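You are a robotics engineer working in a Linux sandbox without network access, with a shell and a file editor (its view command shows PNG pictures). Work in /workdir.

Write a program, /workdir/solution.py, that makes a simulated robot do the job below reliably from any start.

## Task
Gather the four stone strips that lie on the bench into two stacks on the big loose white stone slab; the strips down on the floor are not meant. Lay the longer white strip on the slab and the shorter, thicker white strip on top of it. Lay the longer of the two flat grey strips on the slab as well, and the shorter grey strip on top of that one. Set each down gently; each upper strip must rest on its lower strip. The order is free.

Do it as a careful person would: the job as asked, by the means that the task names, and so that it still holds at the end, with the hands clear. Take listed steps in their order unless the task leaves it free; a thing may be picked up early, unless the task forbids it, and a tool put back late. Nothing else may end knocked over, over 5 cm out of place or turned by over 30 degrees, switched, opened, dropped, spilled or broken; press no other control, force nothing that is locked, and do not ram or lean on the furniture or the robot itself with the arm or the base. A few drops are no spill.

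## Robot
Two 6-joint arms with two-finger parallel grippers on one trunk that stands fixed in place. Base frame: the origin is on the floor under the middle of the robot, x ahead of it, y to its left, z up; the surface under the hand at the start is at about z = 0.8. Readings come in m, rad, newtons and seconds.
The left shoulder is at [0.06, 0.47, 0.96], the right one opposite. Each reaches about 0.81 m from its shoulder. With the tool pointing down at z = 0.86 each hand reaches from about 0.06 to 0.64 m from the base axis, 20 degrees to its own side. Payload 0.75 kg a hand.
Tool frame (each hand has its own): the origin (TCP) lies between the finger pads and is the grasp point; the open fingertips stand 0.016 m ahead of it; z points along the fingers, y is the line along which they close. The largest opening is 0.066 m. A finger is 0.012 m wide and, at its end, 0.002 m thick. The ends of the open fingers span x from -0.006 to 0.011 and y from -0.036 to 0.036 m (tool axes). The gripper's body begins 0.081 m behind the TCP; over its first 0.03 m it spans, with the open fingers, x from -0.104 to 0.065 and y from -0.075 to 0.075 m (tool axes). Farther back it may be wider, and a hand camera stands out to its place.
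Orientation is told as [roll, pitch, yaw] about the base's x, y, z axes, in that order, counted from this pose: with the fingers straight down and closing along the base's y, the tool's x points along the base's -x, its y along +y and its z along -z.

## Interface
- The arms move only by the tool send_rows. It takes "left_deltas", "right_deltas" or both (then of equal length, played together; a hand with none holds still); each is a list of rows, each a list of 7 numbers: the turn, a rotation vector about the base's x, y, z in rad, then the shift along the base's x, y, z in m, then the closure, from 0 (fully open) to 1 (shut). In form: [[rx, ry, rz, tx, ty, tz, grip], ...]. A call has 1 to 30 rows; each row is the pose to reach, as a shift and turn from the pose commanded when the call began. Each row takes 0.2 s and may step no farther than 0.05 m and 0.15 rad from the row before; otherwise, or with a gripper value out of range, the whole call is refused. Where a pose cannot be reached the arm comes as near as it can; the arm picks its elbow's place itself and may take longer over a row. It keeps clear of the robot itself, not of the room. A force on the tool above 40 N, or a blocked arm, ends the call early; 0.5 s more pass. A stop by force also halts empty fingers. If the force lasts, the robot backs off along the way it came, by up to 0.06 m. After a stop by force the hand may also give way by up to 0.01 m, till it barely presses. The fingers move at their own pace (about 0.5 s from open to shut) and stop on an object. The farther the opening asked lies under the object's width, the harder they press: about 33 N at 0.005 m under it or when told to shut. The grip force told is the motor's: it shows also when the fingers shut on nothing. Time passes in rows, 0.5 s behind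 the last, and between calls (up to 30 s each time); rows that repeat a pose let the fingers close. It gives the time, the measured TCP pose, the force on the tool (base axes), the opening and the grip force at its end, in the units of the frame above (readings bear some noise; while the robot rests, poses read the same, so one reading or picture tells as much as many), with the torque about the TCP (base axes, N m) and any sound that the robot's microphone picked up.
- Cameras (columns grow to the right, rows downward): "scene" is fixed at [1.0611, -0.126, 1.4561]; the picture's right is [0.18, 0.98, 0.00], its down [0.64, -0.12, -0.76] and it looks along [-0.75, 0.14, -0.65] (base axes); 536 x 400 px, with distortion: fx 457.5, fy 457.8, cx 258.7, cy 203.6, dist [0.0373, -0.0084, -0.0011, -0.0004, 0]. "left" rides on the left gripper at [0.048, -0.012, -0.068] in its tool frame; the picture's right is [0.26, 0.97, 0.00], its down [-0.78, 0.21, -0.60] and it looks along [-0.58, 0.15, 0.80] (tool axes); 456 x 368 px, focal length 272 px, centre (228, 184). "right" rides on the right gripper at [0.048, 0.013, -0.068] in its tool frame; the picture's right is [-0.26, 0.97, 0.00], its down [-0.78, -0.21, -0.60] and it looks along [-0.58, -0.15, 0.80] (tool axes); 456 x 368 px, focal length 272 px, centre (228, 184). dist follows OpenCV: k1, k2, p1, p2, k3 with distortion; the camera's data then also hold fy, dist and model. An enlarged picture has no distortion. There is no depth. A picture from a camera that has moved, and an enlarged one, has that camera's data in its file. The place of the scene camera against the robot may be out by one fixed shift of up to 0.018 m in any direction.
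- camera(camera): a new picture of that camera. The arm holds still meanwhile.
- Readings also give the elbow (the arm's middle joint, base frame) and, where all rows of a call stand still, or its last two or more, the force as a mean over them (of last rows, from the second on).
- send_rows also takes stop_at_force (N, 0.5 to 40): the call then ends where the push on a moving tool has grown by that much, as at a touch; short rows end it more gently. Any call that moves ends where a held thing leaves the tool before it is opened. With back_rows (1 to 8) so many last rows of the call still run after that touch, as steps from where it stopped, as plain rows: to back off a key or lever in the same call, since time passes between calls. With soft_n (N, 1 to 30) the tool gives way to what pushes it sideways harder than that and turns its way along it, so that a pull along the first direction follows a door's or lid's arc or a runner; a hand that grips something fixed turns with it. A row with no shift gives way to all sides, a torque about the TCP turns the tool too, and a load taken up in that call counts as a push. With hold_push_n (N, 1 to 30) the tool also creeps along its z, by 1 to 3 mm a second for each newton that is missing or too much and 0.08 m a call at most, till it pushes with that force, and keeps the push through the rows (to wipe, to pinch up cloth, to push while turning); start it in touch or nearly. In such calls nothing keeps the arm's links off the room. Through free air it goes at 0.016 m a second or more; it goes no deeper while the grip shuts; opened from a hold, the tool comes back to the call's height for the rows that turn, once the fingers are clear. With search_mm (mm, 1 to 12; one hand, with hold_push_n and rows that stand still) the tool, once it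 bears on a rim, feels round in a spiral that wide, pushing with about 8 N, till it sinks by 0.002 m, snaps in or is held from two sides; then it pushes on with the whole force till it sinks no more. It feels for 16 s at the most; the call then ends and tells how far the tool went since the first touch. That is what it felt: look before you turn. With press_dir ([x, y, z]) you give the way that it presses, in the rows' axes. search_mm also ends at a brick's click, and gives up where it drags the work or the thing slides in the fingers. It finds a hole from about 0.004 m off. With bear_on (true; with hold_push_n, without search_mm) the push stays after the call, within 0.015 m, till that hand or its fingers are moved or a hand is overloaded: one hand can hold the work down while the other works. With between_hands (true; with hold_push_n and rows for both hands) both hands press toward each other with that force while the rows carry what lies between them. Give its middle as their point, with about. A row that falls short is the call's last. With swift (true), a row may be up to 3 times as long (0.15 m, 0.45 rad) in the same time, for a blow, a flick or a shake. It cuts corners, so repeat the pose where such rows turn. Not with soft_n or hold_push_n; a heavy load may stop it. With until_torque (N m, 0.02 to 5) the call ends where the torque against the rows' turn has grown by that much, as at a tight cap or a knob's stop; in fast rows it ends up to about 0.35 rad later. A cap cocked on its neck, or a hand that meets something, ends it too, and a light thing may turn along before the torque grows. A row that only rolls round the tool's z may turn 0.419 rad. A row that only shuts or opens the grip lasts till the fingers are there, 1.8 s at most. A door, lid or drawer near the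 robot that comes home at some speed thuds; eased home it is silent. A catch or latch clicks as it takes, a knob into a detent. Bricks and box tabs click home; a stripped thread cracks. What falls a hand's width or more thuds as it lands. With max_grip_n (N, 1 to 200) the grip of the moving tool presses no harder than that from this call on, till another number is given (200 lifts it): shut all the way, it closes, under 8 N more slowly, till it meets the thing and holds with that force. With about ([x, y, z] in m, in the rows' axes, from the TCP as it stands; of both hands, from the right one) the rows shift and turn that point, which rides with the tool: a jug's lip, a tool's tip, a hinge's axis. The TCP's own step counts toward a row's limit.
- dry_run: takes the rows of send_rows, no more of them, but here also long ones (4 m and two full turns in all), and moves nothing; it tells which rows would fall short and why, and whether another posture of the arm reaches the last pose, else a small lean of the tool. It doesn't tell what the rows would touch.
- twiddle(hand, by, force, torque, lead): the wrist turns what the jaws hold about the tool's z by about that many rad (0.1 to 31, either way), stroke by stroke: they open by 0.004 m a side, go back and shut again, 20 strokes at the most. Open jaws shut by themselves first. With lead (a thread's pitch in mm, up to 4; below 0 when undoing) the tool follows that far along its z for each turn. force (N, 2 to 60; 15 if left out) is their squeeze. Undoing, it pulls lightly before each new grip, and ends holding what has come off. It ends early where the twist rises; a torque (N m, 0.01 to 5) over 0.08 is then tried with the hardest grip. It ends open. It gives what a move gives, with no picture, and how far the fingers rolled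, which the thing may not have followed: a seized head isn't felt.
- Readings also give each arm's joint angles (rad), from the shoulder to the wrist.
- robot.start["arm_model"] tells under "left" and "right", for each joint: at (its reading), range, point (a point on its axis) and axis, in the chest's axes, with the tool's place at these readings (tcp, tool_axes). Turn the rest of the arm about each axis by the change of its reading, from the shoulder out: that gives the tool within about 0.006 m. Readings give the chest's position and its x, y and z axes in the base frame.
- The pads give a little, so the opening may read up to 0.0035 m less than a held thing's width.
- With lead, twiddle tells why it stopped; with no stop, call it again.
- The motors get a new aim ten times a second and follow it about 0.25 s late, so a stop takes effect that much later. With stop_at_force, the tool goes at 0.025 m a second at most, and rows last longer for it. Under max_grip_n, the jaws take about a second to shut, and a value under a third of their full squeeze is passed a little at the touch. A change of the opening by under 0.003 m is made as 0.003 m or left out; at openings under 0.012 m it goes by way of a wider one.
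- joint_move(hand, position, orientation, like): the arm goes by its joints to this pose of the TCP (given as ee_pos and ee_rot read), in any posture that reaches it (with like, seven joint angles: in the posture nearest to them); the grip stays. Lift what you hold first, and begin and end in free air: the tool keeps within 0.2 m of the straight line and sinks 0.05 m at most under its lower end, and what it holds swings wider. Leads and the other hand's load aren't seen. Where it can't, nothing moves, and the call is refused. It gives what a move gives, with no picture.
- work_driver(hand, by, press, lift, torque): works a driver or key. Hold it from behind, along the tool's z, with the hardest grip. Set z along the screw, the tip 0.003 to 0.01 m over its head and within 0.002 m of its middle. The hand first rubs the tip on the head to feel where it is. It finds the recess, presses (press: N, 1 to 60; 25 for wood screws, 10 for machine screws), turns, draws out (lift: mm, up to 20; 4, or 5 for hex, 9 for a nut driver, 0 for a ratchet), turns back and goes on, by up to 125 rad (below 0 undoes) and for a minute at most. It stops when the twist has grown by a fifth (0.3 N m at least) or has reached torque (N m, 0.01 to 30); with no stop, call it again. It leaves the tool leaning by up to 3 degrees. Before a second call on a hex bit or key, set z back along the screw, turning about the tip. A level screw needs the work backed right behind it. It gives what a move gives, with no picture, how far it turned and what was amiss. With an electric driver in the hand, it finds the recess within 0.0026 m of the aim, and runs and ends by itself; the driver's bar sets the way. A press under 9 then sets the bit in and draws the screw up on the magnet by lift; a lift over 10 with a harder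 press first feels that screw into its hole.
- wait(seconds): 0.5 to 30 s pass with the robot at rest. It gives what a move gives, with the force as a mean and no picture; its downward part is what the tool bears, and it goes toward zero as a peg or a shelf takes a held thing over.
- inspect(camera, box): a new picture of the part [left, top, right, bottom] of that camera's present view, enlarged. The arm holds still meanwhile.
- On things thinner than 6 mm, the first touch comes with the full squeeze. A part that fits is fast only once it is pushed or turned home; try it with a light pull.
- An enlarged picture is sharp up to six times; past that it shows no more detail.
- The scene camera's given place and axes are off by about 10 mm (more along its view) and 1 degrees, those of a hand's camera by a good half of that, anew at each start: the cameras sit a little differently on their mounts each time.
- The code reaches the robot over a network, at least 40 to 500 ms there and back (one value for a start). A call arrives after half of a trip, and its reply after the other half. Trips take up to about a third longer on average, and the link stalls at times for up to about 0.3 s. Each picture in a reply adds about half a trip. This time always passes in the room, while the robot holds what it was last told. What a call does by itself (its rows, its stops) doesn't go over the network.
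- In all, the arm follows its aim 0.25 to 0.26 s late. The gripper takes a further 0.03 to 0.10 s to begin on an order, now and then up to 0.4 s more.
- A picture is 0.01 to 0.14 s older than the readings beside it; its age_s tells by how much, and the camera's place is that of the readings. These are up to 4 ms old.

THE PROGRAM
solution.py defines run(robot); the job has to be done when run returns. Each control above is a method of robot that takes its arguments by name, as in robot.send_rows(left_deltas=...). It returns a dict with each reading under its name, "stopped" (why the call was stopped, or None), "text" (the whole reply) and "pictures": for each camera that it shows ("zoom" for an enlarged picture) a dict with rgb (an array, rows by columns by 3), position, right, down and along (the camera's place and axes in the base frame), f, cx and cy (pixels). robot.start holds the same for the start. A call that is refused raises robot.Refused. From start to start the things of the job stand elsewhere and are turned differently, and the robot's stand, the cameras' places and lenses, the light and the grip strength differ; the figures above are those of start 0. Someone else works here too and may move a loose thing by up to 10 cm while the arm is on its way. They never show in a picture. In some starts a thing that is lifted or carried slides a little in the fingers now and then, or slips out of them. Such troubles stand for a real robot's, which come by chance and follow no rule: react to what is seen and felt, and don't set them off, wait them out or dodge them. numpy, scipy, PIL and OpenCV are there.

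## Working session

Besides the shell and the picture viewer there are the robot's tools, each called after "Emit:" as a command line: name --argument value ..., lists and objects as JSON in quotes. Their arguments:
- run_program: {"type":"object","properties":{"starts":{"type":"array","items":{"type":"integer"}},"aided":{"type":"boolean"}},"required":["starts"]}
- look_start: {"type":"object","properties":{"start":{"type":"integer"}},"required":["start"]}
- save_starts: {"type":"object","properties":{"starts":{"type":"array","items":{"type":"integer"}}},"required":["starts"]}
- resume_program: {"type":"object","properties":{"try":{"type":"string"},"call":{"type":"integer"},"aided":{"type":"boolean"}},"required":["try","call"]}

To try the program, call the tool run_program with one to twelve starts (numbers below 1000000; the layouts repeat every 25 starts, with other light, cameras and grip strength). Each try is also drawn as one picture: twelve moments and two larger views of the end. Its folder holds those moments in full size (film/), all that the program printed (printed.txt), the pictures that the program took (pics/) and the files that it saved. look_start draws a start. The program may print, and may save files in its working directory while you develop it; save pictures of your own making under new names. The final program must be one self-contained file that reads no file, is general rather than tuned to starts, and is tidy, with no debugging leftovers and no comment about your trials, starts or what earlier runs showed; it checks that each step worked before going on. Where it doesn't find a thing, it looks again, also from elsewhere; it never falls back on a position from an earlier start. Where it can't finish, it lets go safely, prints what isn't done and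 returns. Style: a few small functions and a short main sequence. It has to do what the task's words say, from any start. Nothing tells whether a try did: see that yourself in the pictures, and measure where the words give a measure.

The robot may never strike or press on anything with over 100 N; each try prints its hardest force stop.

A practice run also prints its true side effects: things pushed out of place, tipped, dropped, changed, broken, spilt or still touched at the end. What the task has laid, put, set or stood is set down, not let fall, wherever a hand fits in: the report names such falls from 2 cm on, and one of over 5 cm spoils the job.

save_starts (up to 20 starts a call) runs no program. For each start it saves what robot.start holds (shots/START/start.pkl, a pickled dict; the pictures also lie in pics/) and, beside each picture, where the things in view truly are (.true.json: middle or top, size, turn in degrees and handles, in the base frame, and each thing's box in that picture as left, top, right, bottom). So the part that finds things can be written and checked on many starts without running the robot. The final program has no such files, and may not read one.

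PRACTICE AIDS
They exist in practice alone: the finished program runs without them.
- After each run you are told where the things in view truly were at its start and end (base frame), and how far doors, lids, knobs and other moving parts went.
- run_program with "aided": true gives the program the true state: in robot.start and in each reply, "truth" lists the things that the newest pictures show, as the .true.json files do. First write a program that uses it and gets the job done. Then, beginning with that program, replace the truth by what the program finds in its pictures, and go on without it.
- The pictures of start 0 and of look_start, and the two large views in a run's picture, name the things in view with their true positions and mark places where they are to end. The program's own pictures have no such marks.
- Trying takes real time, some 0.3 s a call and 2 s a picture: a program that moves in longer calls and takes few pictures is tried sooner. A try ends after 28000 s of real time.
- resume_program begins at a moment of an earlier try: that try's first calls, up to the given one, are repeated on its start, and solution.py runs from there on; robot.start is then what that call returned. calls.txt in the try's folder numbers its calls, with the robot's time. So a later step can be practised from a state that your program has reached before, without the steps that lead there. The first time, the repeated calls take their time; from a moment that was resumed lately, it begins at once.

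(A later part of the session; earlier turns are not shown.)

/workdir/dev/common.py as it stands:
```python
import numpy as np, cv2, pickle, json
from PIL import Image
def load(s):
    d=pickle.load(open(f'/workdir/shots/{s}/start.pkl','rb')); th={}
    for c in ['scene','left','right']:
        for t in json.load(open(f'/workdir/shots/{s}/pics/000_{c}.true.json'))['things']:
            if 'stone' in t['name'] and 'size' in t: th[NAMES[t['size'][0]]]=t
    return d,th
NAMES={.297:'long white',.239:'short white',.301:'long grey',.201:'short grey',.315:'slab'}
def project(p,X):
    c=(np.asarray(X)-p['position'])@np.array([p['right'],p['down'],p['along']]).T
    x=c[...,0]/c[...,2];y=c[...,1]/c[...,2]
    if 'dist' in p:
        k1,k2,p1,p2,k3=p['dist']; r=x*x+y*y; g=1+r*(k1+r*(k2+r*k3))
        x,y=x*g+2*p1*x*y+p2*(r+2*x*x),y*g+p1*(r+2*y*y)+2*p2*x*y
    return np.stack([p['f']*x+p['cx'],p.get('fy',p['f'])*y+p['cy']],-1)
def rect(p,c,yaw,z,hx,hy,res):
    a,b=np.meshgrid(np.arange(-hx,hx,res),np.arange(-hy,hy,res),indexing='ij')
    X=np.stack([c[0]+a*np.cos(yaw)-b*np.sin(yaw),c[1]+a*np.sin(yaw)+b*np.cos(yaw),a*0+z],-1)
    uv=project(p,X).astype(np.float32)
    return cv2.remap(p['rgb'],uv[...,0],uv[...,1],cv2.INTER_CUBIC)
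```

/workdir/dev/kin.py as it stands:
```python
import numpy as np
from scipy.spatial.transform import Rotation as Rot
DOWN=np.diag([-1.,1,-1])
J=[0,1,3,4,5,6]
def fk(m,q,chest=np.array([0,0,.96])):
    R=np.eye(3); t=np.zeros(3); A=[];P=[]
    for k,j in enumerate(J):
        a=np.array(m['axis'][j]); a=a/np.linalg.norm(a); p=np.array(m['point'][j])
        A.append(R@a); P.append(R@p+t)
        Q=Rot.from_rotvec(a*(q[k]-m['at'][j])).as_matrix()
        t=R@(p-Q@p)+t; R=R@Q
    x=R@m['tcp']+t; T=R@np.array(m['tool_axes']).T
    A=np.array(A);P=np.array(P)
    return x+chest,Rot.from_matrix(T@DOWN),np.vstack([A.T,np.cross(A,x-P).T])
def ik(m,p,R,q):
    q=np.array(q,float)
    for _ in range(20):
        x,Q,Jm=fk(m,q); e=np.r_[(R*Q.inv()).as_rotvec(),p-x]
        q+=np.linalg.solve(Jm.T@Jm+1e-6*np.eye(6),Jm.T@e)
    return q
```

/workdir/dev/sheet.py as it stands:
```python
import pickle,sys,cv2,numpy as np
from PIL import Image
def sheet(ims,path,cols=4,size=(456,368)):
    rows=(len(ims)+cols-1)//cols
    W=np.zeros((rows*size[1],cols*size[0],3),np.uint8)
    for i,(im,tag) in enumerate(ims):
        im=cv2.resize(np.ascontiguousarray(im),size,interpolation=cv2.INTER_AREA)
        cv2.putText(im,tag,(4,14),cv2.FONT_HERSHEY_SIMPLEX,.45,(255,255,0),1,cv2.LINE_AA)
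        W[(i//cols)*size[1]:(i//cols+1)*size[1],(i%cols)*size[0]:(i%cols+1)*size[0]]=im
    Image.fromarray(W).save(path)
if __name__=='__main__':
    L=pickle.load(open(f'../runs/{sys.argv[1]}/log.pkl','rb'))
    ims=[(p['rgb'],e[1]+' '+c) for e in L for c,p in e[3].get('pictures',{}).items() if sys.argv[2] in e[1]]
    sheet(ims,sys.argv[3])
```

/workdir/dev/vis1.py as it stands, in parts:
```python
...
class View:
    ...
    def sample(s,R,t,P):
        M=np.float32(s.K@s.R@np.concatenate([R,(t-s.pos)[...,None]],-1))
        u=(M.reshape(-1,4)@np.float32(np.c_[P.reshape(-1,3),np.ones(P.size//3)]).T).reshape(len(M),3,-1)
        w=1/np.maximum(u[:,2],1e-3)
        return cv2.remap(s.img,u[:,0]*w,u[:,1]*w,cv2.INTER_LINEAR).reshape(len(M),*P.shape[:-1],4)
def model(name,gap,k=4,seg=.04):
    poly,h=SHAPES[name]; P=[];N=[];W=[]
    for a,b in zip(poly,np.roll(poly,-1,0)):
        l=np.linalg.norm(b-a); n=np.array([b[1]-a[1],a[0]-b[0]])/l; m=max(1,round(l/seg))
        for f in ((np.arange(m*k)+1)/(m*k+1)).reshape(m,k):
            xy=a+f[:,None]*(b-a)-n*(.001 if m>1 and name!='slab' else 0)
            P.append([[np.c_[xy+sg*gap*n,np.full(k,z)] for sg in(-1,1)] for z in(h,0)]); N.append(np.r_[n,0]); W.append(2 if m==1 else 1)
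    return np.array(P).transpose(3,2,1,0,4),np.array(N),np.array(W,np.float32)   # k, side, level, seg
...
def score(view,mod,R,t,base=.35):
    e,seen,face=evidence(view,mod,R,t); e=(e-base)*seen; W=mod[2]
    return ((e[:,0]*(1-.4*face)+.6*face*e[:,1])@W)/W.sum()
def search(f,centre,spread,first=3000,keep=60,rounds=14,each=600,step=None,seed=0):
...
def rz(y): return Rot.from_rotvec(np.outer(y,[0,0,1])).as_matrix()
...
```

```bash
cd /workdir/dev && cat an5.py && python -c "
from common import *
from sheet import sheet
ims=[]
for s in range(12):
    d,th=load(s); ims.append((d['pictures']['scene']['rgb'],str(s)))
sheet(ims,'/tmp/a.png',4,(500,373))
" && python sheet.py 004_start0 '' /tmp/b.png; cat ../runs/004_start0/printed.txt | head -120
```

```text
from common import *
from kin import *
from sheet import sheet
from scipy.optimize import least_squares
np.set_printoptions(linewidth=200,precision=1,suppress=True)
D=[]
for s in range(20):
    d,th=load(s)
    for h in('left','right'):
        p=d['pictures'][h]; R=Rot.from_euler('xyz',d[h+'_ee_rot']).as_matrix()@DOWN; t=np.array(d[h+'_ee_pos'])
        g=cv2.GaussianBlur(p['rgb'].mean(2),(0,0),1)
        fing=np.percentile(g,15); thr=.5*(fing+np.percentile(g,40))
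        m=cv2.morphologyEx((g<thr).astype(np.uint8),cv2.MORPH_OPEN,np.ones((5,5)))
        C=np.vstack([c[:,0] for c in cv2.findContours(m,cv2.RETR_EXTERNAL,cv2.CHAIN_APPROX_NONE)[0] if cv2.contourArea(c)>8000]).astype(float)
        C=C[(C[:,0]>3)&(C[:,0]<452)&(C[:,1]<364)][::3]
        cam=dict(position=R.T@(p['position']-t),right=R.T@p['right'],down=R.T@p['down'],along=R.T@p['along'],f=p['f'],cx=p['cx'],cy=p['cy'])
        D.append((s,h,p['rgb'],cam,C))
def poly(G,sg):
    xa,xb,ya,ox,oy,ix=G[:6]
    return np.array([[xa+ox,sg*(.033+ya+oy),.016-.03],[xa,sg*(.033+ya),.016],[xb,sg*.033,.016],[xb+ix,sg*.033,.016-.03]])
def res(G,off,cam,C,out=False):
    c=dict(cam,position=cam['position']+off[:3]); Q=Rot.from_rotvec(off[3:])
    for k in('right','down','along'): c[k]=Q.apply(c[k])
    r=[];P=[]
    for sg in(-1,1):
        uv=project(c,poly(G,sg)); P.append(uv)
        for j,(a,b) in enumerate(zip(uv[:-1],uv[1:])):
            n=np.array([b[1]-a[1],a[0]-b[0]]); n/=np.linalg.norm(n)
            for f in ((.25,.5,.75) if j==1 else np.linspace(.08,.92,7)):
                x=a+(b-a)*f; dd=C-x; k=np.argmin((dd**2).sum(1)); r.append(dd[k]@n)
    return P if out else np.array(r)
G=np.array([.0075,-.0005,0.0014,.0064,.0055,-.0076]); O=np.zeros((40,6)); z3=np.zeros(3)
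for it in range(6):
    for i,(s,h,im,cam,C) in enumerate(D):
        best=None
        for o0 in ([O[i,:3]] if it>1 else [np.r_[a,b,c] for a in(-.007,0,.007) for b in (-.007,0,.007) for c in(-.005,.005)]):
            f=least_squares(lambda o:np.r_[res(G,np.r_[o,z3],cam,C),o/.005],o0,loss='soft_l1',x_scale=.001,max_nfev=15)
            if best is None or f.cost<best.cost: best=f
        O[i,:3]=best.x
    e=np.array([np.abs(res(G,O[i],d[3],d[4])).mean() for i,d in enumerate(D)]); ok=e<1.5
    m=O[ok,0].mean(); G[:2]-=m; O[:,0]-=m
    G=least_squares(lambda G:np.concatenate([res(G,O[i],d[3],d[4]) for i,d in enumerate(D) if ok[i]]),G,loss='soft_l1',x_scale=.001,max_nfev=8).x
    print(G*1e3,O[ok].mean(0)*1e3,O[ok].std(0)*1e3,np.median(e),ok.sum())
print(O[::2].mean(0)*1e3,O[1::2].mean(0)*1e3)
pickle.dump({(d[0],d[1]):o for d,o in zip(D,O)},open('mounts.pkl','wb'))
ims=[]
for i,(s,h,im,cam,C) in enumerate(D[:20]):
    im=(255*(im/255.)**.6).astype(np.uint8)
    for uv in res(G,O[i],cam,C,True): cv2.polylines(im,[np.int32(uv*16)],False,(255,0,0),1,cv2.LINE_AA,4)
    ims.append((im,f'{s} {h} {O[i]*1e3}'))
sheet(ims,'/tmp/a.png',4)
left park      n=8 at [0.1993 0.2808 1.0545] err [-4.  -5.  -0.  -0.7  0.8  4.5] F [ 7.7 -9.8  5.1] 0.066 
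right park      n=8 at [ 0.1994 -0.2801  1.0549] err [ 5.  -2.   0.  -0.6 -0.1  4.9] F [9.7 9.1 4.3] 0.066 
right over      n=7 at [ 0.3352 -0.2746  0.9875] err [-6.1 17.2 -1.5 -2.3 -2.9 -2.5] F [-12.3  -6.   -3.2] 0.066 
right pre width 0.058 0.2 moved [ 2.1  0.7 -0.5] 
right hover     n=8 at [ 0.461  -0.2531  0.845 ] err [-4.8 15.4  7.5 -5.  -4.1 -4. ] F [-15.5  -6.5   2. ] 0.058 
right hover2    n=1 at [ 0.4673 -0.2498  0.8471] err [ 5.8 -4.1 -1.5  1.3 -0.8 -1.9] F [-13.9  -8.7   2.3] 0.058 
     truth long grey [0.466, -0.249, 0.806] 10.0 0 [0.8, 0.812]
lean 0.0
right near      n=1 at [ 0.4669 -0.2484  0.8355] err [ 3.5 -8.5 -1.5  0.9  0.6 -0.5] F [3.6 1.4 6.8] 0.058 
right touch     n=9 at [ 0.4655 -0.2487  0.8163] err [-2.2 -4.5  7.5 -0.5  0.3  6.3] F [-4.6 -2.1 -1. ] 0.058 stopped in row 10 (right hand): the force on the tool changed by as much as was asked; the commanded pose now lies on the row's line, as far along as the tool got
  ground 0.8043
right ease      n=1 at [ 0.4674 -0.2465  0.8254] err [-0.  -0.  -1.5  1.9  2.2  7.1] F [-2.6 -0.1 -9.7] 0.058 
right close width 0.0336 33.1 moved [ 0.7 -0.3  0.8] 
     truth long grey [0.467, -0.247, 0.806] 7.0 1 [0.8, 0.813]
right lift      n=4 at [ 0.47   -0.246   0.8305] err [  4.8  -4.2  -7.5   4.    3.  -34.9] F [4.6 2.  0.6] 0.0 stopped in row 1 (right hand): the held thing left the tool; the commanded pose is now the measured one
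right lift2     n=3 at [ 0.4657 -0.248   0.8616] err [-0.9  4.9 -0.5 -0.3  1.  -3.8] F [-1.4  0.1 -9. ] 0.0 
     truth long grey [0.467, -0.242, 0.806] 6.0 0 [0.8, 0.812]
right mid       n=4 at [ 0.4511 -0.1586  0.865 ] err [-3.6 -2.7  0.5  0.4 -1.  -0.4] F [-16.7 -13.8  -1.1] 0.0 
right beside    n=5 at [ 0.4272 -0.1116  0.8662] err [-10.8  -3.    5.    0.4  -1.3   0.8] F [-15.2 -15.9   0.4] 0.0 
     truth long grey [0.467, -0.242, 0.806] 6.0 0 [0.8, 0.812]
right above     n=2 at [ 0.4348 -0.0663  0.8642] err [-12.1  -4.8   1.9  -0.6  -0.1  -1.2] F [-18.6 -20.5  -2.2] 0.0 
right above2    n=1 at [ 0.4342 -0.0652  0.8643] err [-1.2  9.4 -0.  -1.2  1.  -1.1] F [ 3.8  4.7 -3.4] 0.0 
     truth long grey [0.467, -0.242, 0.806] 6.0 0 [0.8, 0.812]
right near      n=2 at [ 0.4351 -0.0651  0.8509] err [ 2.1  5.7 -0.  -0.3  1.1 -0.5] F [4.  5.4 6.8] 0.0 
right set       n=10 at [ 0.4328 -0.0692  0.8403] err [-12.6  13.6   2.1  -2.6  -3.    7.9] F [-13.4 -14.5  -2.8] 0.0 stopped in row 6 (right hand): the force on the tool changed by as much as was asked; the commanded pose now lies on the row's line, as far along as the tool got
     truth long grey [0.467, -0.242, 0.806] 6.0 0 [0.8, 0.812]
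right open width 0.0544 0.1 moved [ 0.1 -0.3  1.4] 
right clear     n=4 at [ 0.4367 -0.0644  0.9084] err [ 4.3 -3.9 -1.   3.8  5.1  6.7] F [-2.  -0.5 -9.1] 0.0544 
right wide width 0.066 0.0 moved [0.2 0.4 1.8] 
     truth long grey [0.467, -0.242, 0.806] 6.0 0 [0.8, 0.812]
right after     n=7 at [ 0.3193 -0.0378  1.0132] err [ 5.3 -9.2  0.   1.7  5.5  8.2] F [ 3.3  2.5 -7.1] 0.066 
right park      n=11 at [ 0.1973 -0.2784  1.0676] err [33.  -9.   0.1 -2.7  1.6 17.6] F [ 6.4 10.8  5.6] 0.066 
     truth long grey [0.467, -0.242, 0.806] 6.0 0 [0.8, 0.812]
right over      n=7 at [ 0.3097 -0.3534  0.9918] err [11.4 12.6 -1.4 -3.9 -4.2  1.8] F [-11.3  -5.1  -4.7] 0.066 
right pre width 0.044 0.0 moved [ 1.6 -0.2  0.2] 
right hover     n=7 at [ 0.3911 -0.3475  0.8474] err [-0.5  9.  -1.4 -2.9 -2.5 -1.6] F [-12.9  -3.3   2.6] 0.044 
right hover2    n=1 at [ 0.3953 -0.3466  0.8482] err [-1.9 -2.1  3.6  1.3 -1.6 -0.8] F [-12.1  -5.7   1.6] 0.044 
     truth short grey [0.394, -0.345, 0.806] -177.0 0 [0.8, 0.812]
lean 0.0
right near      n=1 at [ 0.3924 -0.3452  0.8353] err [-2.  -0.1  3.6 -1.6 -0.2 -0.7] F [3.3 0.9 6.2] 0.044 
right touch     n=9 at [ 0.3922 -0.3458  0.8162] err [ 1.9  1.1 -7.4 -1.8 -0.8  6.2] F [2.8 1.2 1.9] 0.044 stopped in row 10 (right hand): the force on the tool changed by as much as was asked; the commanded pose now lies on the row's line, as far along as the tool got
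  ground 0.8042
right ease      n=1 at [ 0.3912 -0.346   0.8231] err [ 2.9  2.2  6.6 -1.  -0.2  4.9] F [ 6.5  2.6 -9.4] 0.044 
right close width 0.0194 33.0 moved [1.1 0.1 1.2] 
     truth short grey [0.394, -0.346, 0.806] -179.0 0 [0.8, 0.812]
right lift      n=4 at [ 0.3976 -0.3427  0.8665] err [  2.7 -11.9   8.7   3.6   2.3   3.4] F [  0.4  -1.3 -12.2] 0.0194 
right lift2     n=1 at [ 0.3964 -0.3439  0.8659] err [ 1.1 -1.9  1.6  2.4  1.1  2.8] F [1.2 2.  4. ] 0.0194 
     truth short grey [0.398, -0.343, 0.848] -179.0 0 [0.841, 0.854]
right mid       n=3 at [ 0.4285 -0.295   0.8618] err [-4.3  4.8  1.7 -2.  -1.5 -1.3] F [-15.3  -8.5  -1.3] 0.0194 
right beside    n=2 at [ 0.4708 -0.2859  0.8619] err [-2.3  2.8 -3.7 -0.9  0.9 -1.2] F [-17.9  -7.3  -2.6] 0.0192 
     truth short grey [0.473, -0.285, 0.842] -177.0 2 [0.834, 0.851]
right above     n=2 at [ 0.4682 -0.2415  0.8632] err [-3.3  2.7 -3.7  1.2  0.5  0.1] F [3.4 2.  0.9] 0.0 stopped in row 3 (right hand): the held thing left the tool; the commanded pose is now the measured one
right above2    n=1 at [ 0.4665 -0.2423  0.8602] err [-3.5  4.7  0.3 -0.5 -0.3 -2.9] F [18.2 10.6 -2.4] 0.0 
     truth short grey [0.468, -0.242, 0.818] -179.0 0 [0.812, 0.824]
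right near      n=2 at [ 0.4663 -0.2426  0.8467] err [ 0.1 -1.  -0.7 -0.7 -0.6  0.6] F [3.7 2.  5.7] 0.0 
right set       n=10 at [ 0.4653 -0.243   0.8393] err [ 0.1 -1.  -1.7 -1.7 -1.  12.2] F [-0.3  0.9  0.3] 0.0 stopped in row 7 (right hand): the force on the tool changed by as much as was asked; the commanded pose now lies on the row's line, as far along as the tool got
     truth short grey [0.469, -0.242, 0.818] -179.0 0 [0.812, 0.824]
right open width 0.04 0.0 moved [0.1 0.3 0.3] 
right clear     n=4 at [ 0.4706 -0.2394  0.9061] err [  6.4 -13.4  -1.7   5.2   3.3   6.5] F [ -1.    0.  -10.1] 0.04 
right wide width 0.066 0.1 moved [0.3 0.1 1.4] 
     truth short grey [0.469, -0.243, 0.818] -179.0 0 [0.812, 0.824]
right after     n=7 at [ 0.3511 -0.2525  1.0118] err [ 3.  -9.7  0.3  3.4  2.   9.8] F [14.4  9.5  2.1] 0.066 
right park      n=7 at [ 0.1991 -0.2822  1.0545] err [-3.  -7.  -0.  -0.9 -2.2  4.5] F [8.2 8.7 4. ] 0.066 
     truth short grey [0.469, -0.243, 0.818] -179.0 0 [0.812, 0.824]
left over      n=7 at [0.3126 0.2082 0.9833] err [15.3 16.7  3.2 -0.6  2.6 -6.7] F [-10.   10.6  -3. ] 0.066 
left pre width 0.058 0.0 moved [ 1.6 -1.3  0.5] 
left hover     n=8 at [0.4366 0.222  0.8496] err [ 7.8 11.4 -5.2 -2.3  3.2 -7.2] F [-13.4   8.6   2. ] 0.058 
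left hover2    n=1 at [0.4405 0.2189 0.8539] err [ 1.8  1.7  0.6  1.6  0.1 -2.9] F [-1.3  2.3 -9.5] 0.058 
     truth long white [0.441, 0.219, 0.81] 6.0 0 [0.8, 0.82]
lean 10.0
left near      n=1 at [0.4388 0.2188 0.8445] err [ 0.2 -1.5  3.3 -0.1  0.   0.7] F [ 2.7 -2.2  5.8] 0.058 
left touch     n=12 at [0.4391 0.2186 0.8172] err [ 0.4 -3.4  0.3  0.2 -0.2  7.4] F [-3.7  2.7  0.3] 0.058 stopped in row 13 (left hand): the force on the tool changed by as much as was asked; the commanded pose now lies on the row's line, as far along as the tool got
  ground 0.8053823069638535
left ease      n=1 at [0.4424 0.215  0.826 ] err [-12.2 -15.8   0.7   3.3  -3.6   6.8] F [-0.9  0.8 -9.6] 0.058 
left close width 0.0336 32.6 moved [0.2 0.7 1.6] 
     truth long white [0.442, 0.214, 0.811] 6.0 1 [0.8, 0.821]
left lift      n=5 at [0.4421 0.2166 0.8744] err [ 3.  -0.2 -3.2  3.2 -2.2 -3.6] F [  1.1  -0.2 -16.2] 0.0336 
left lift2     n=1 at [0.4422 0.2151 0.8819] err [-10.   -8.6  -1.7   3.3  -3.7   3.9] F [ 16.4 -13.  -10.3] 0.0336 
     truth long white [0.441, 0.214, 0.865] 6.0 0 [0.855, 0.876]
left mid       n=4 at [0.4443 0.1209 0.8796] err [  1.1 -10.4   0.3  -0.4  -0.1   1.6] F [-15.6  18.3  -5.2] 0.0336 
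left beside    n=4 at [0.458  0.066  0.8752] err [-3.2  9.3  4.1 -1.1 -0.7 -2.8] F [-16.6  20.1  -5. ] 0.0336 
     truth long white [0.456, 0.065, 0.859] -10.0 1 [0.846, 0.872]
left above     n=2 at [0.4503 0.0218 0.8735] err [ 5.9  4.5 -5.2 -0.2 -0.8 -4.5] F [-21.4  26.7  -7.4] 0.0338 
left above2    n=1 at [0.4508 0.0215 0.8699] err [ 5.5  2.5  0.8  0.3 -1.1 -8.1] F [ 21.4 -26.1  -4.8] 0.0336 
     truth long white [0.449, 0.021, 0.849] -10.0 1 [0.837, 0.861]
left near      n=3 at [0.4488 0.0228 0.8492] err [ 0.3  1.5 -0.  -1.7  0.2 -2.8] F [ 7.1 -9.6 -0.2] 0.0336 
left set       n=9 at [0.4486 0.0236 0.8458] err [ 0.3  1.5  3.  -1.9  1.  12.8] F [ 5.3 -8.1  1.6] 0.0336 stopped in row 4 (left hand): the force on the tool changed by as much as was asked; the commanded pose now lies on the row's line, as far along as the tool got
     truth long white [0.447, 0.023, 0.825] -10.0 0 [0.815, 0.835]
left open width 0.0536 0.1 moved [ 0.1  0.1 -0.1] 
left clear     n=4 at [0.4517 0.02   0.9134] err [-5.9 -9.5 -0.7  3.  -3.7  7.7] F [-2.2  1.6 -7.3] 0.0536 
left wide width 0.0656 0.1 moved [ 0.4 -1.3  4.7] 
     truth long white [0.447, 0.023, 0.825] -10.0 0 [0.815, 0.835]
left after     n=6 at [0.336  0.041  1.0114] err [  0.7 -12.4   5.    1.2  -4.1   6.4] F [ 15.  -24.    5.9] 0.0656 
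left park      n=12 at [0.1952 0.282  1.0639] err [-14.  -12.    1.9  -4.8   2.   13.9] F [  7.5 -10.2   5.6] 0.0656 
     truth long white [0.447, 0.023, 0.825] -10.0 0 [0.815, 0.835]
left over      n=10 at [0.4184 0.3023 0.9894] err [-3.2  9.7  6.8 -4.8  4.4 -0.6] F [-13.8   5.7  -4.7] 0.0656 
left pre width 0.0496 0.1 moved [ 1.8  0.3 -0.2] 
left hover     n=7 at [0.5182 0.3133 0.8649] err [-2.   0.3  3.5 -1.7  3.6 -1.9] F [-15.6   4.9   1.2] 0.0496 
left hover2    n=1 at [0.5228 0.3116 0.8659] err [-3.9 -8.   7.9  2.9  1.9 -0.9] F [-16.7   7.3   0.2] 0.0496 
     truth short white [0.522, 0.31, 0.815] 7.0 0 [0.8, 0.83]
lean 10.0
left near      n=1 at [0.5201 0.3092 0.8526] err [-2.8 -1.8  1.3  0.2 -0.5 -1.2] F [3.7 0.3 5.5] 0.0496 
left touch     n=15 at [0.5189 0.3092 0.8177] err [-2.1 -6.8 -2.7 -1.  -0.5  7.9] F [-1.4  1.9  3.1] 0.0492 stopped in row 16 (left hand): the force on the tool changed by as much as was asked; the commanded pose now lies on the row's line, as far along as the tool got
  ground 0.8058823069638534
left ease      n=1 at [0.5181 0.3089 0.82  ] err [-0.7  5.5  4.8 -0.8 -0.3  0.3] F [-11.3   4.   -2.1] 0.0496 
left close width 0.0256 32.8 moved [0.2 0.5 1.5] 
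     truth short white [0.522, 0.309, 0.816] 7.0 0 [0.8, 0.831]
left lift      n=5 at [0.5204 0.3082 0.8691] err [ 1.2  6.7 -0.8  0.5 -1.5 -3.9] F [  6.8  -3.3 -12.8] 0.0256 
left lift2     n=1 at [0.5197 0.3098 0.8731] err [-0.4  3.5 -0.2 -0.2  0.1  0.1] F [22.1 -9.1 -8.8] 0.0256 
     truth short white [0.524, 0.31, 0.867] 7.0 0 [0.852, 0.883]
left mid       n=6 at [0.4835 0.1681 0.878 ] err [  1.9 -15.4  -2.2   1.1   1.2   5. ] F [-17.   13.8  -4.8] 0.0258 
left beside    n=5 at [0.4538 0.0692 0.8698] err [ 6.9 -0.7  0.7  1.   1.5 -3.2] F [-17.8  20.9  -4.6] 0.0256 
     truth short white [0.457, 0.067, 0.86] -9.0 1 [0.845, 0.876]
left above     n=2 at [0.4452 0.0232 0.8679] err [ 4.8  4.8  2.2  0.3 -0.2 -5.1] F [-19.1  25.5  -6.4] 0.0256 
left above2    n=1 at [0.4442 0.0237 0.8678] err [10.9 10.8  3.  -0.7  0.3 -5.2] F [ 7.  -7.1 -6.4] 0.0256 
     truth short white [0.448, 0.022, 0.859] -9.0 1 [0.842, 0.876]
left near      n=1 at [0.4441 0.0234 0.8611] err [ 7.   5.4 -0.4 -0.8  0.  -4.9] F [ 19.7 -25.5  -6.2] 0.0256 
left set       n=8 at [0.4442 0.0238 0.8589] err [ 4.9 -0.3 -2.6 -0.7  0.4 11.9] F [ 3.1 -2.8  1.5] 0.0256 stopped in row 3 (left hand): the force on the tool changed by as much as was asked; the commanded pose now lies on the row's line, as far along as the tool got
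     truth short white [0.448, 0.022, 0.85] -10.0 0 [0.835, 0.865]
left open width 0.0456 0.1 moved [ 0.1  0.  -0.1] 
```

View /tmp/a.png

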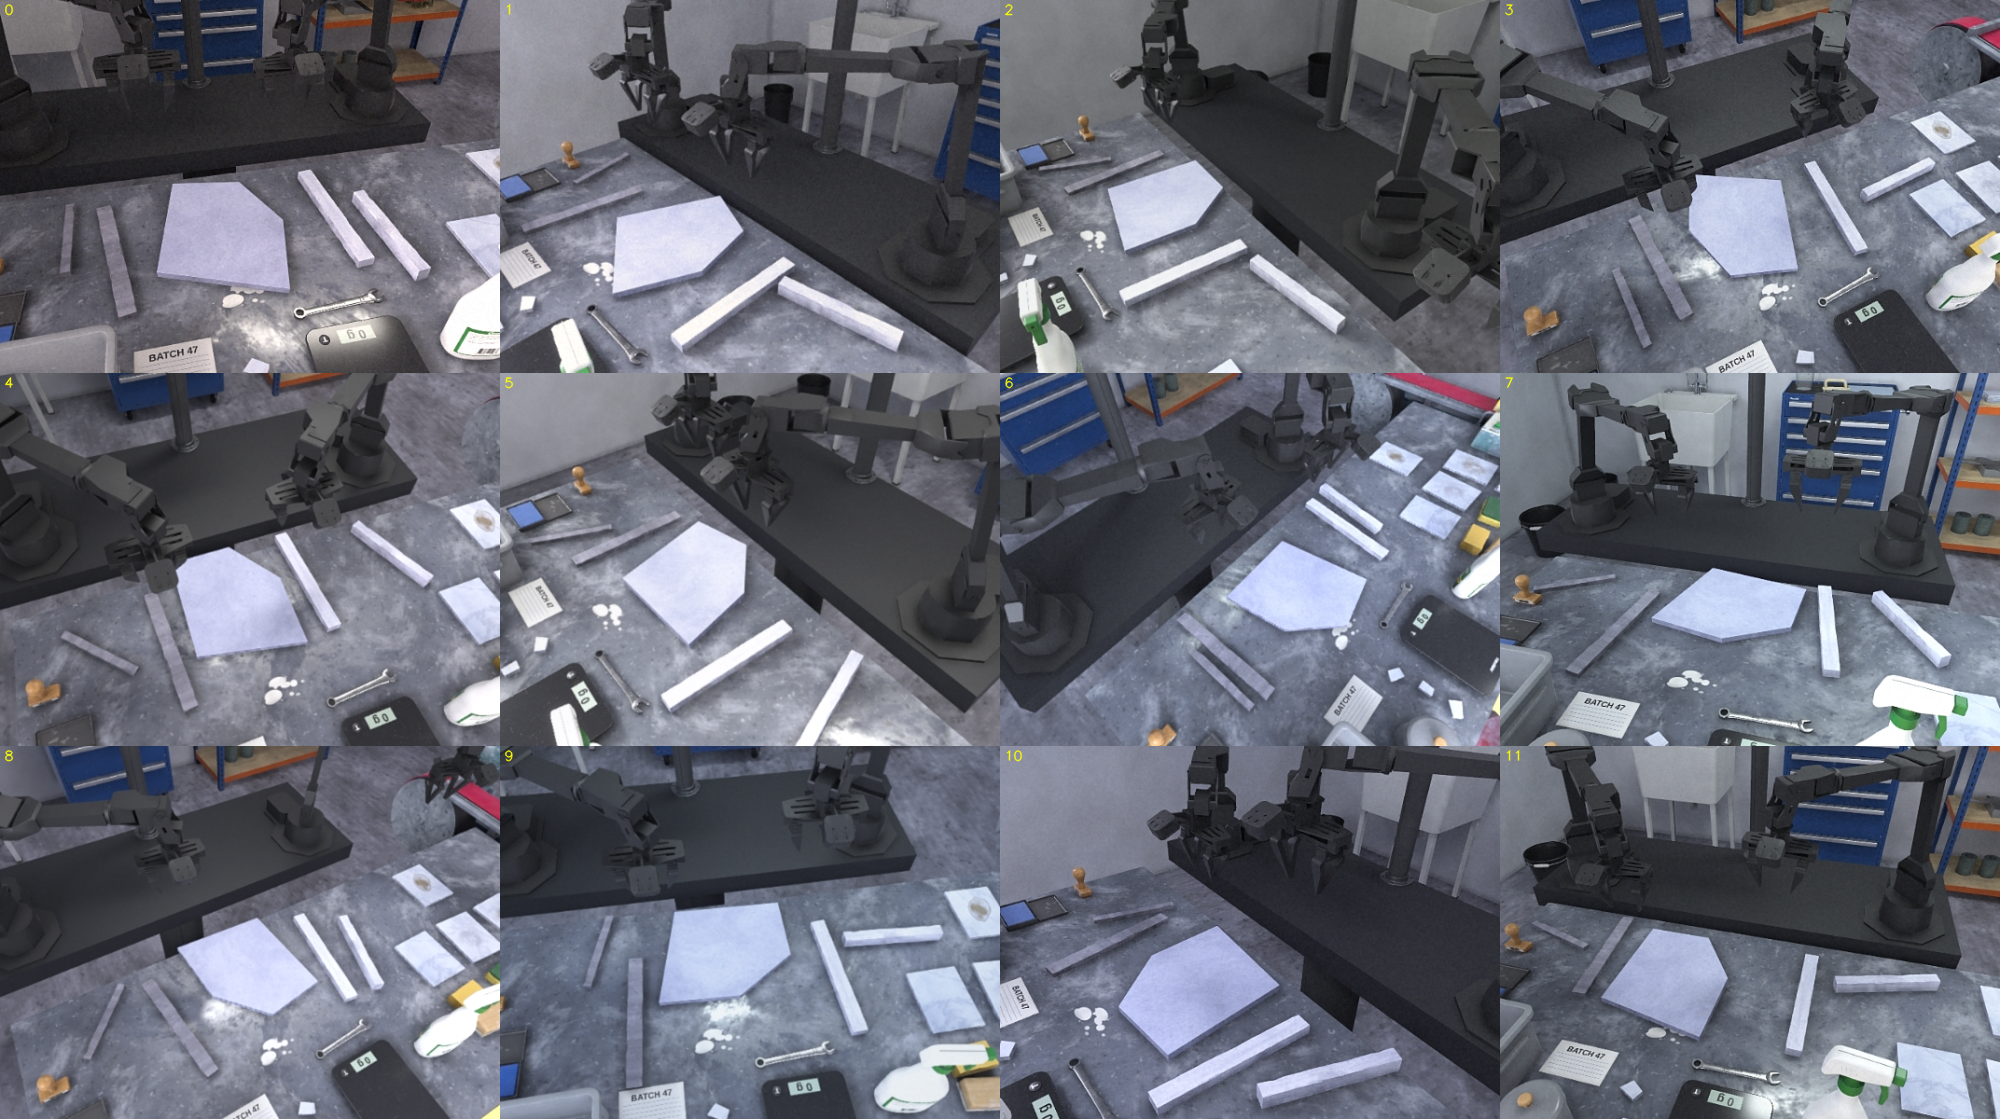

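```bash
cd /workdir/dev && python -c "
import pickle
from sheet import sheet
L=pickle.load(open('../runs/004_start0/log.pkl','rb'))
ims=[(p['rgb'],e[1]+' '+c) for e in L for c,p in e[3].get('pictures',{}).items() if c in('left','right') and ('white' in e[1] or 'short grey' in e[1]) and e[1].split()[0] in ('over','hover','lifted','beside','above','clear','after')]
print(len(ims))
sheet(ims[:20],'/tmp/a.png',4)
"
```

```text
21
```

View /tmp/a.png

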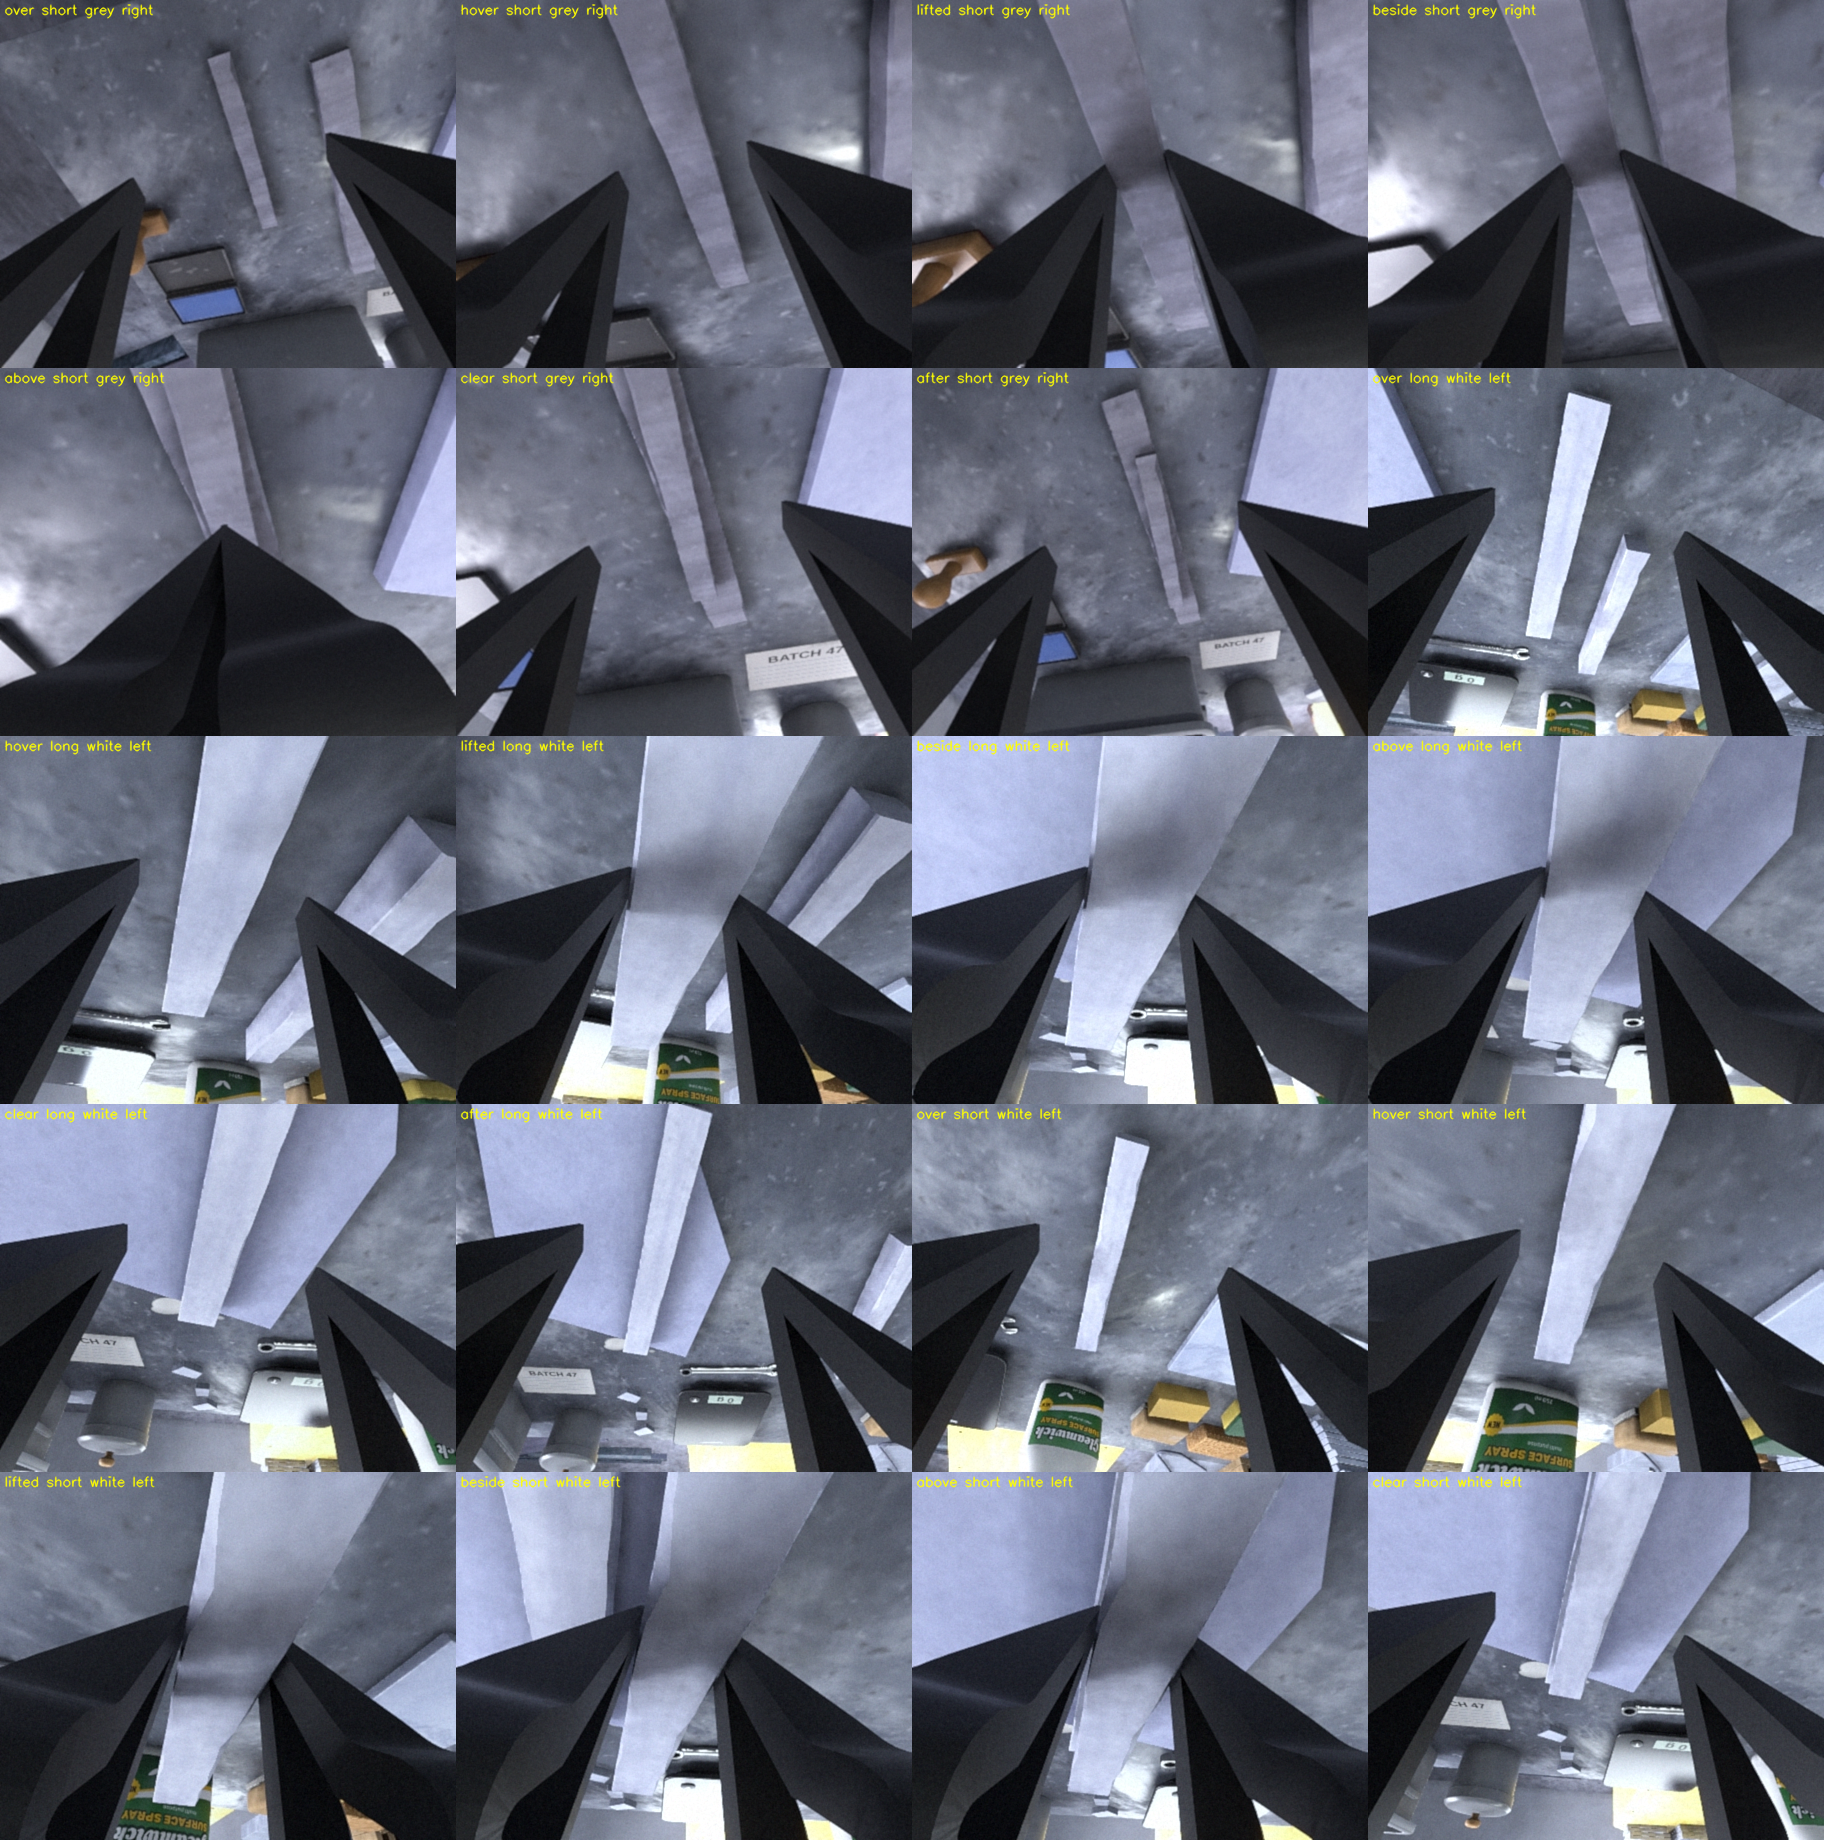

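```bash
cd /workdir/dev && cat > an7.py <<'E'
from common import *
from vis1 import *
np.set_printoptions(linewidth=220,precision=2,suppress=True)
out={}
for s in range(20):
    d,th=load(s); v=View(d['pictures']['scene'])
    T={n:(rz([np.radians(t['yaw'])])[0],np.array([*t['centre'][:2],t['foot_top_z'][0]])) for n,t in th.items()}
    x=np.zeros(4); c0=T['slab'][1]
    def poses(X,n):
        R,t=T[n]; Q=rz(X[:,3]); return Q@R,Q@(t-c0)+c0+X[:,:3]
    for gap,sp in((.007,1),(.003,.25)):
        mods={n:model(n,gap) for n in T}
        x,sc=search(lambda X:sum(score(v,mods[n],*poses(X,n)) for n in T),x,np.array([.04,.04,.015,.04])*sp,step=np.array([.005,.005,.004,.01])*sp)
    row=[];P={}
    for n in ['slab','long white','short white','long grey','short grey']:
        if n not in T: continue
        R,t=poses(x[None],n); m=model(n,.003)
        y,sc=search(lambda X:score(v,m,rz(X[:,2])@R[0],t+np.c_[X[:,:2],0*X[:,0]]),[0,0,0],[.004,.004,.02],first=500,each=200,step=np.array([.002,.002,.01]))
        R,t=rz(y[2:])@R[0],t+np.r_[y[:2],0]; P[n]=(R[0],t[0])
        S=v.sample(R,t,model(n,.008)[0]).mean(1)[0]
        ins=np.median(S[0,0,:,:3],0); o=np.median(S[1,0,:,:3],0)
        if n=='slab': ref=ins; row.append(f'{ins} out{o-ins} {sc:.2f}')
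        else: row.append(f'{ins-ref} {o-ins} {sc:.2f}')
    out[s]=P
    print(s,np.round(x*1e3),th['slab']['centre'][:2],th['slab']['yaw']); print('   ',' | '.join(row))
pickle.dump(out,open('scene_ref.pkl','wb'))
E
time python an7.py
```

```text
0 [-13. -24. -11.  21.] [0.444, -0.022] 169.0
    [5.3  0.07 0.43] out[-0.66 -0.   -0.18] 0.47 | [ 0.16  0.03 -0.22] [-0.59 -0.    0.06] 0.49 | [ 0.17  0.04 -0.24] [-0.65 -0.01  0.05] 0.46 | [-0.36  0.09 -0.14] [-0.44 -0.1  -0.04] 0.47 | [-0.47  0.08 -0.14] [-0.43 -0.07 -0.05] 0.44
1 [ 32. -13. -16.  20.] [0.383, 0.016] 158.0
    [ 5.46 -0.01  0.29] out[-0.62 -0.05  0.12] 0.45 | [ 0.09  0.05 -0.29] [-0.62 -0.08  0.38] 0.50 | [ 0.05  0.03 -0.18] [-0.45 -0.05  0.22] 0.46 | [-0.35  0.06  0.05] [-0.4  -0.06  0.02] 0.26 | [-0.48  0.05  0.03] [-0.32 -0.06  0.03] 0.24
2 [ 2. 20. 17. -2.] [0.401, 0.015] 177.0
    [ 5.41 -0.06  0.28] out[-0.7  -0.03  0.03] 0.45 | [ 0.11  0.03 -0.24] [-0.63 -0.05  0.23] 0.47 | [ 0.08  0.02 -0.16] [-0.55 -0.02  0.1 ] 0.47 | [-0.36  0.07 -0.05] [-0.33 -0.06  0.02] 0.31 | [-0.43  0.06 -0.06] [-0.56 -0.03  0.01] 0.33
3 [ 24.  -0. -13. -16.] [0.39, 0.0] -21.0
    [ 5.37 -0.12  0.4 ] out[-0.55 -0.02 -0.14] 0.44 | [ 0.07  0.04 -0.17] [-0.64 -0.05  0.15] 0.49 | [ 0.13  0.06 -0.26] [-0.4  -0.05  0.23] 0.47 | [-0.34  0.07 -0.07] [-0.3  -0.09 -0.05] 0.39 | [-0.47  0.07  0.  ] [-0.43 -0.09 -0.09] 0.44
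4 [-1.  1.  3. -9.] [0.37, -0.035] 178.0
    [ 5.41 -0.03  0.46] out[-0.59  0.01 -0.25] 0.45 | [ 0.11  0.03 -0.22] [-0.61 -0.01  0.05] 0.49 | [ 0.09  0.03 -0.21] [-0.54 -0.01  0.07] 0.44 | [-0.3   0.08 -0.15] [-0.36 -0.08 -0.07] 0.41 | [-0.36  0.08 -0.13] [-0.47 -0.08 -0.05] 0.45
5 [13. -3.  1. 16.] [0.394, 0.014] -166.0
    [ 5.5  -0.04  0.24] out[-0.69 -0.03  0.08] 0.48 | [ 0.08  0.05 -0.22] [-0.59 -0.06  0.28] 0.48 | [ 0.06  0.03 -0.21] [-0.57 -0.04  0.17] 0.40 | [-0.29  0.05  0.02] [-0.37 -0.06  0.05] 0.27 | [-0.34  0.05  0.02] [-0.34 -0.05  0.01] 0.29
6 [ 7. 15.  9.  2.] [0.441, 0.057] 11.0
    [ 5.44 -0.16  0.5 ] out[-0.59 -0.04 -0.01] 0.45 | [ 0.09  0.04 -0.36] [-0.61 -0.06  0.33] 0.46 | [ 0.07  0.04 -0.26] [-0.55 -0.03  0.22] 0.42 | [-0.31  0.07 -0.05] [-0.42 -0.1  -0.04] 0.44 | [-0.32  0.07 -0.04] [-0.47 -0.09 -0.05] 0.43
7 [ 10. -14.  -5. -19.] [0.356, 0.064] 81.0
    [ 5.39 -0.19  0.43] out[-0.64 -0.02  0.08] 0.49 | [ 0.13  0.05 -0.27] [-0.82 -0.08  0.22] 0.53 | [ 0.14  0.05 -0.27] [-0.47 -0.03  0.22] 0.48 | [-0.38  0.07 -0.08] [-0.44 -0.08  0.01] 0.32 | [-0.38  0.07 -0.09] [-0.32 -0.05  0.03] 0.32
8 [ -8. -33.  12.  -3.] [0.421, 0.04] 7.0
    [ 5.45 -0.07  0.44] out[-0.54  0.01 -0.1 ] 0.46 | [ 0.11  0.02 -0.37] [-0.56 -0.02  0.31] 0.47 | [ 0.1   0.03 -0.32] [-0.46 -0.02  0.25] 0.45 | [-0.34  0.06 -0.07] [-0.27 -0.06 -0.06] 0.35 | [-0.44  0.07 -0.06] [-0.36 -0.08  0.01] 0.38
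9 [  9.  -1.  13. -20.] [0.388, 0.038] 88.0
    [ 5.38 -0.2   0.48] out[-0.61 -0.03  0.01] 0.47 | [ 0.08  0.06 -0.24] [-0.57 -0.08  0.21] 0.49 | [ 0.09  0.06 -0.25] [-0.5  -0.07  0.23] 0.46 | [-0.38  0.08 -0.  ] [-0.41 -0.1  -0.01] 0.45 | [-0.31  0.08 -0.03] [-0.38 -0.09  0.03] 0.39
10 [-2. 17. -3. -1.] [0.45, 0.017] 5.0
    [ 5.3  -0.11  0.61] out[-0.64 -0.02 -0.1 ] 0.49 | [ 0.17  0.04 -0.23] [-0.67 -0.05  0.15] 0.52 | [ 0.11  0.04 -0.19] [-0.59 -0.02  0.06] 0.51 | [-0.31  0.07 -0.13] [-0.48 -0.06  0.02] 0.31 | [-0.43  0.06 -0.13] [-0.24 -0.05  0.01] 0.22
11 [  9. -16.  10.  -3.] [0.404, -0.061] 179.0
    [ 5.26 -0.15  0.51] out[-0.63 -0.02 -0.15] 0.49 | [ 0.13  0.03 -0.22] [-0.74 -0.06 -0.  ] 0.52 | [ 0.1   0.03 -0.2 ] [-0.54 -0.03  0.02] 0.45 | [-0.3   0.07 -0.16] [-0.46 -0.08  0.01] 0.34 | [-0.38  0.07 -0.14] [-0.36 -0.07  0.01] 0.32
12 [20.  7.  6.  1.] [0.391, -0.02] -7.0
    [ 5.36 -0.01  0.41] out[-0.6  -0.02 -0.07] 0.48 | [ 0.13  0.03 -0.19] [-0.42 -0.02  0.06] 0.45 | [ 0.18  0.02 -0.27] [-0.51 -0.03  0.13] 0.41 | [-0.33  0.08 -0.15] [-0.39 -0.07 -0.01] 0.35 | [-0.36  0.08 -0.14] [-0.38 -0.08 -0.06] 0.45
13 [-20.  19.  11.  -0.] [0.375, 0.102] -10.0
    [ 5.38 -0.12  0.51] out[-0.65 -0.02 -0.1 ] 0.50 | [ 0.14  0.03 -0.31] [-0.73 -0.02  0.18] 0.52 | [ 0.15  0.03 -0.35] [-0.77 -0.04  0.17] 0.49 | [-0.37  0.08 -0.14] [-0.48 -0.07  0.  ] 0.30 | [-0.45  0.08 -0.16] [-0.35 -0.06  0.  ] 0.27
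14 [-5. -4. -4. 14.] [0.394, -0.061] 1.0
    [ 5.47 -0.04  0.35] out[-0.64 -0.03  0.08] 0.49 | [ 0.09  0.05 -0.3 ] [-0.64 -0.08  0.31] 0.49 | [ 0.04  0.04 -0.17] [-0.64 -0.06  0.18] 0.48 | [-0.26  0.06  0.04] [-0.37 -0.07  0.02] 0.41 | [-0.3   0.06  0.05] [-0.47 -0.08  0.01] 0.41
15 [ 19. -15.  12.  -8.] [0.432, 0.117] 178.0
    [ 5.36 -0.02  0.43] out[-0.54 -0.02 -0.04] 0.43 | [ 0.09  0.03 -0.21] [-0.63  0.01  0.14] 0.40 | [ 0.08  0.03 -0.21] [-0.47 -0.03  0.08] 0.37 | [-0.3   0.08 -0.13] [-0.32 -0.08 -0.06] 0.39 | [-0.34  0.08 -0.12] [-0.4  -0.09 -0.07] 0.42
16 [-11.   7.   3.  10.] [0.496, 0.08] -14.0
    [ 5.4  -0.13  0.34] out[-0.63 -0.04 -0.01] 0.49 | [ 0.06  0.06 -0.25] [-0.68 -0.1   0.2 ] 0.49 | [ 0.04  0.06 -0.23] [-0.59 -0.06  0.16] 0.47 | [-0.33  0.06 -0.02] [-0.38 -0.08 -0.02] 0.42 | [-0.37  0.06 -0.02] [-0.3  -0.08  0.02] 0.26
17 [  5. -10.   9.  -4.] [0.444, 0.006] -2.0
    [ 5.44 -0.2   0.48] out[-0.71 -0.03 -0.01] 0.47 | [ 0.1   0.06 -0.38] [-0.73 -0.07  0.37] 0.52 | [ 0.07  0.04 -0.29] [-0.67 -0.07  0.18] 0.53 | [-0.32  0.06 -0.08] [-0.41 -0.07  0.05] 0.27 | [-0.35  0.07 -0.09] [-0.42 -0.11  0.05] 0.37
18 [ 13. -17.  -5. -15.] [0.457, 0.052] 80.0
    [5.51 0.04 0.23] out[-0.62 -0.   -0.04] 0.48 | [ 0.06 -0.01 -0.2 ] [-0.74  0.03  0.11] 0.51 | [ 0.07 -0.04 -0.23] [-0.41  0.06  0.13] 0.45 | [-0.32  0.07 -0.04] [-0.41 -0.07  0.01] 0.41 | [-0.39  0.06 -0.04] [-0.37 -0.06 -0.  ] 0.38
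19 [-28.  13.   7.   8.] [0.483, -0.021] 96.0
    [5.5  0.13 0.26] out[-0.45  0.01 -0.18] 0.45 | [ 0.07 -0.06 -0.19] [-0.6   0.07  0.14] 0.49 | [ 0.04  0.02 -0.14] [-0.6  -0.01  0.09] 0.44 | [-0.37  0.07 -0.05] [-0.37 -0.07 -0.05] 0.40 | [-0.39  0.07 -0.06] [-0.39 -0.08 -0.  ] 0.38
real	0m10.002s
user	0m19.442s
sys	0m0.160s
```

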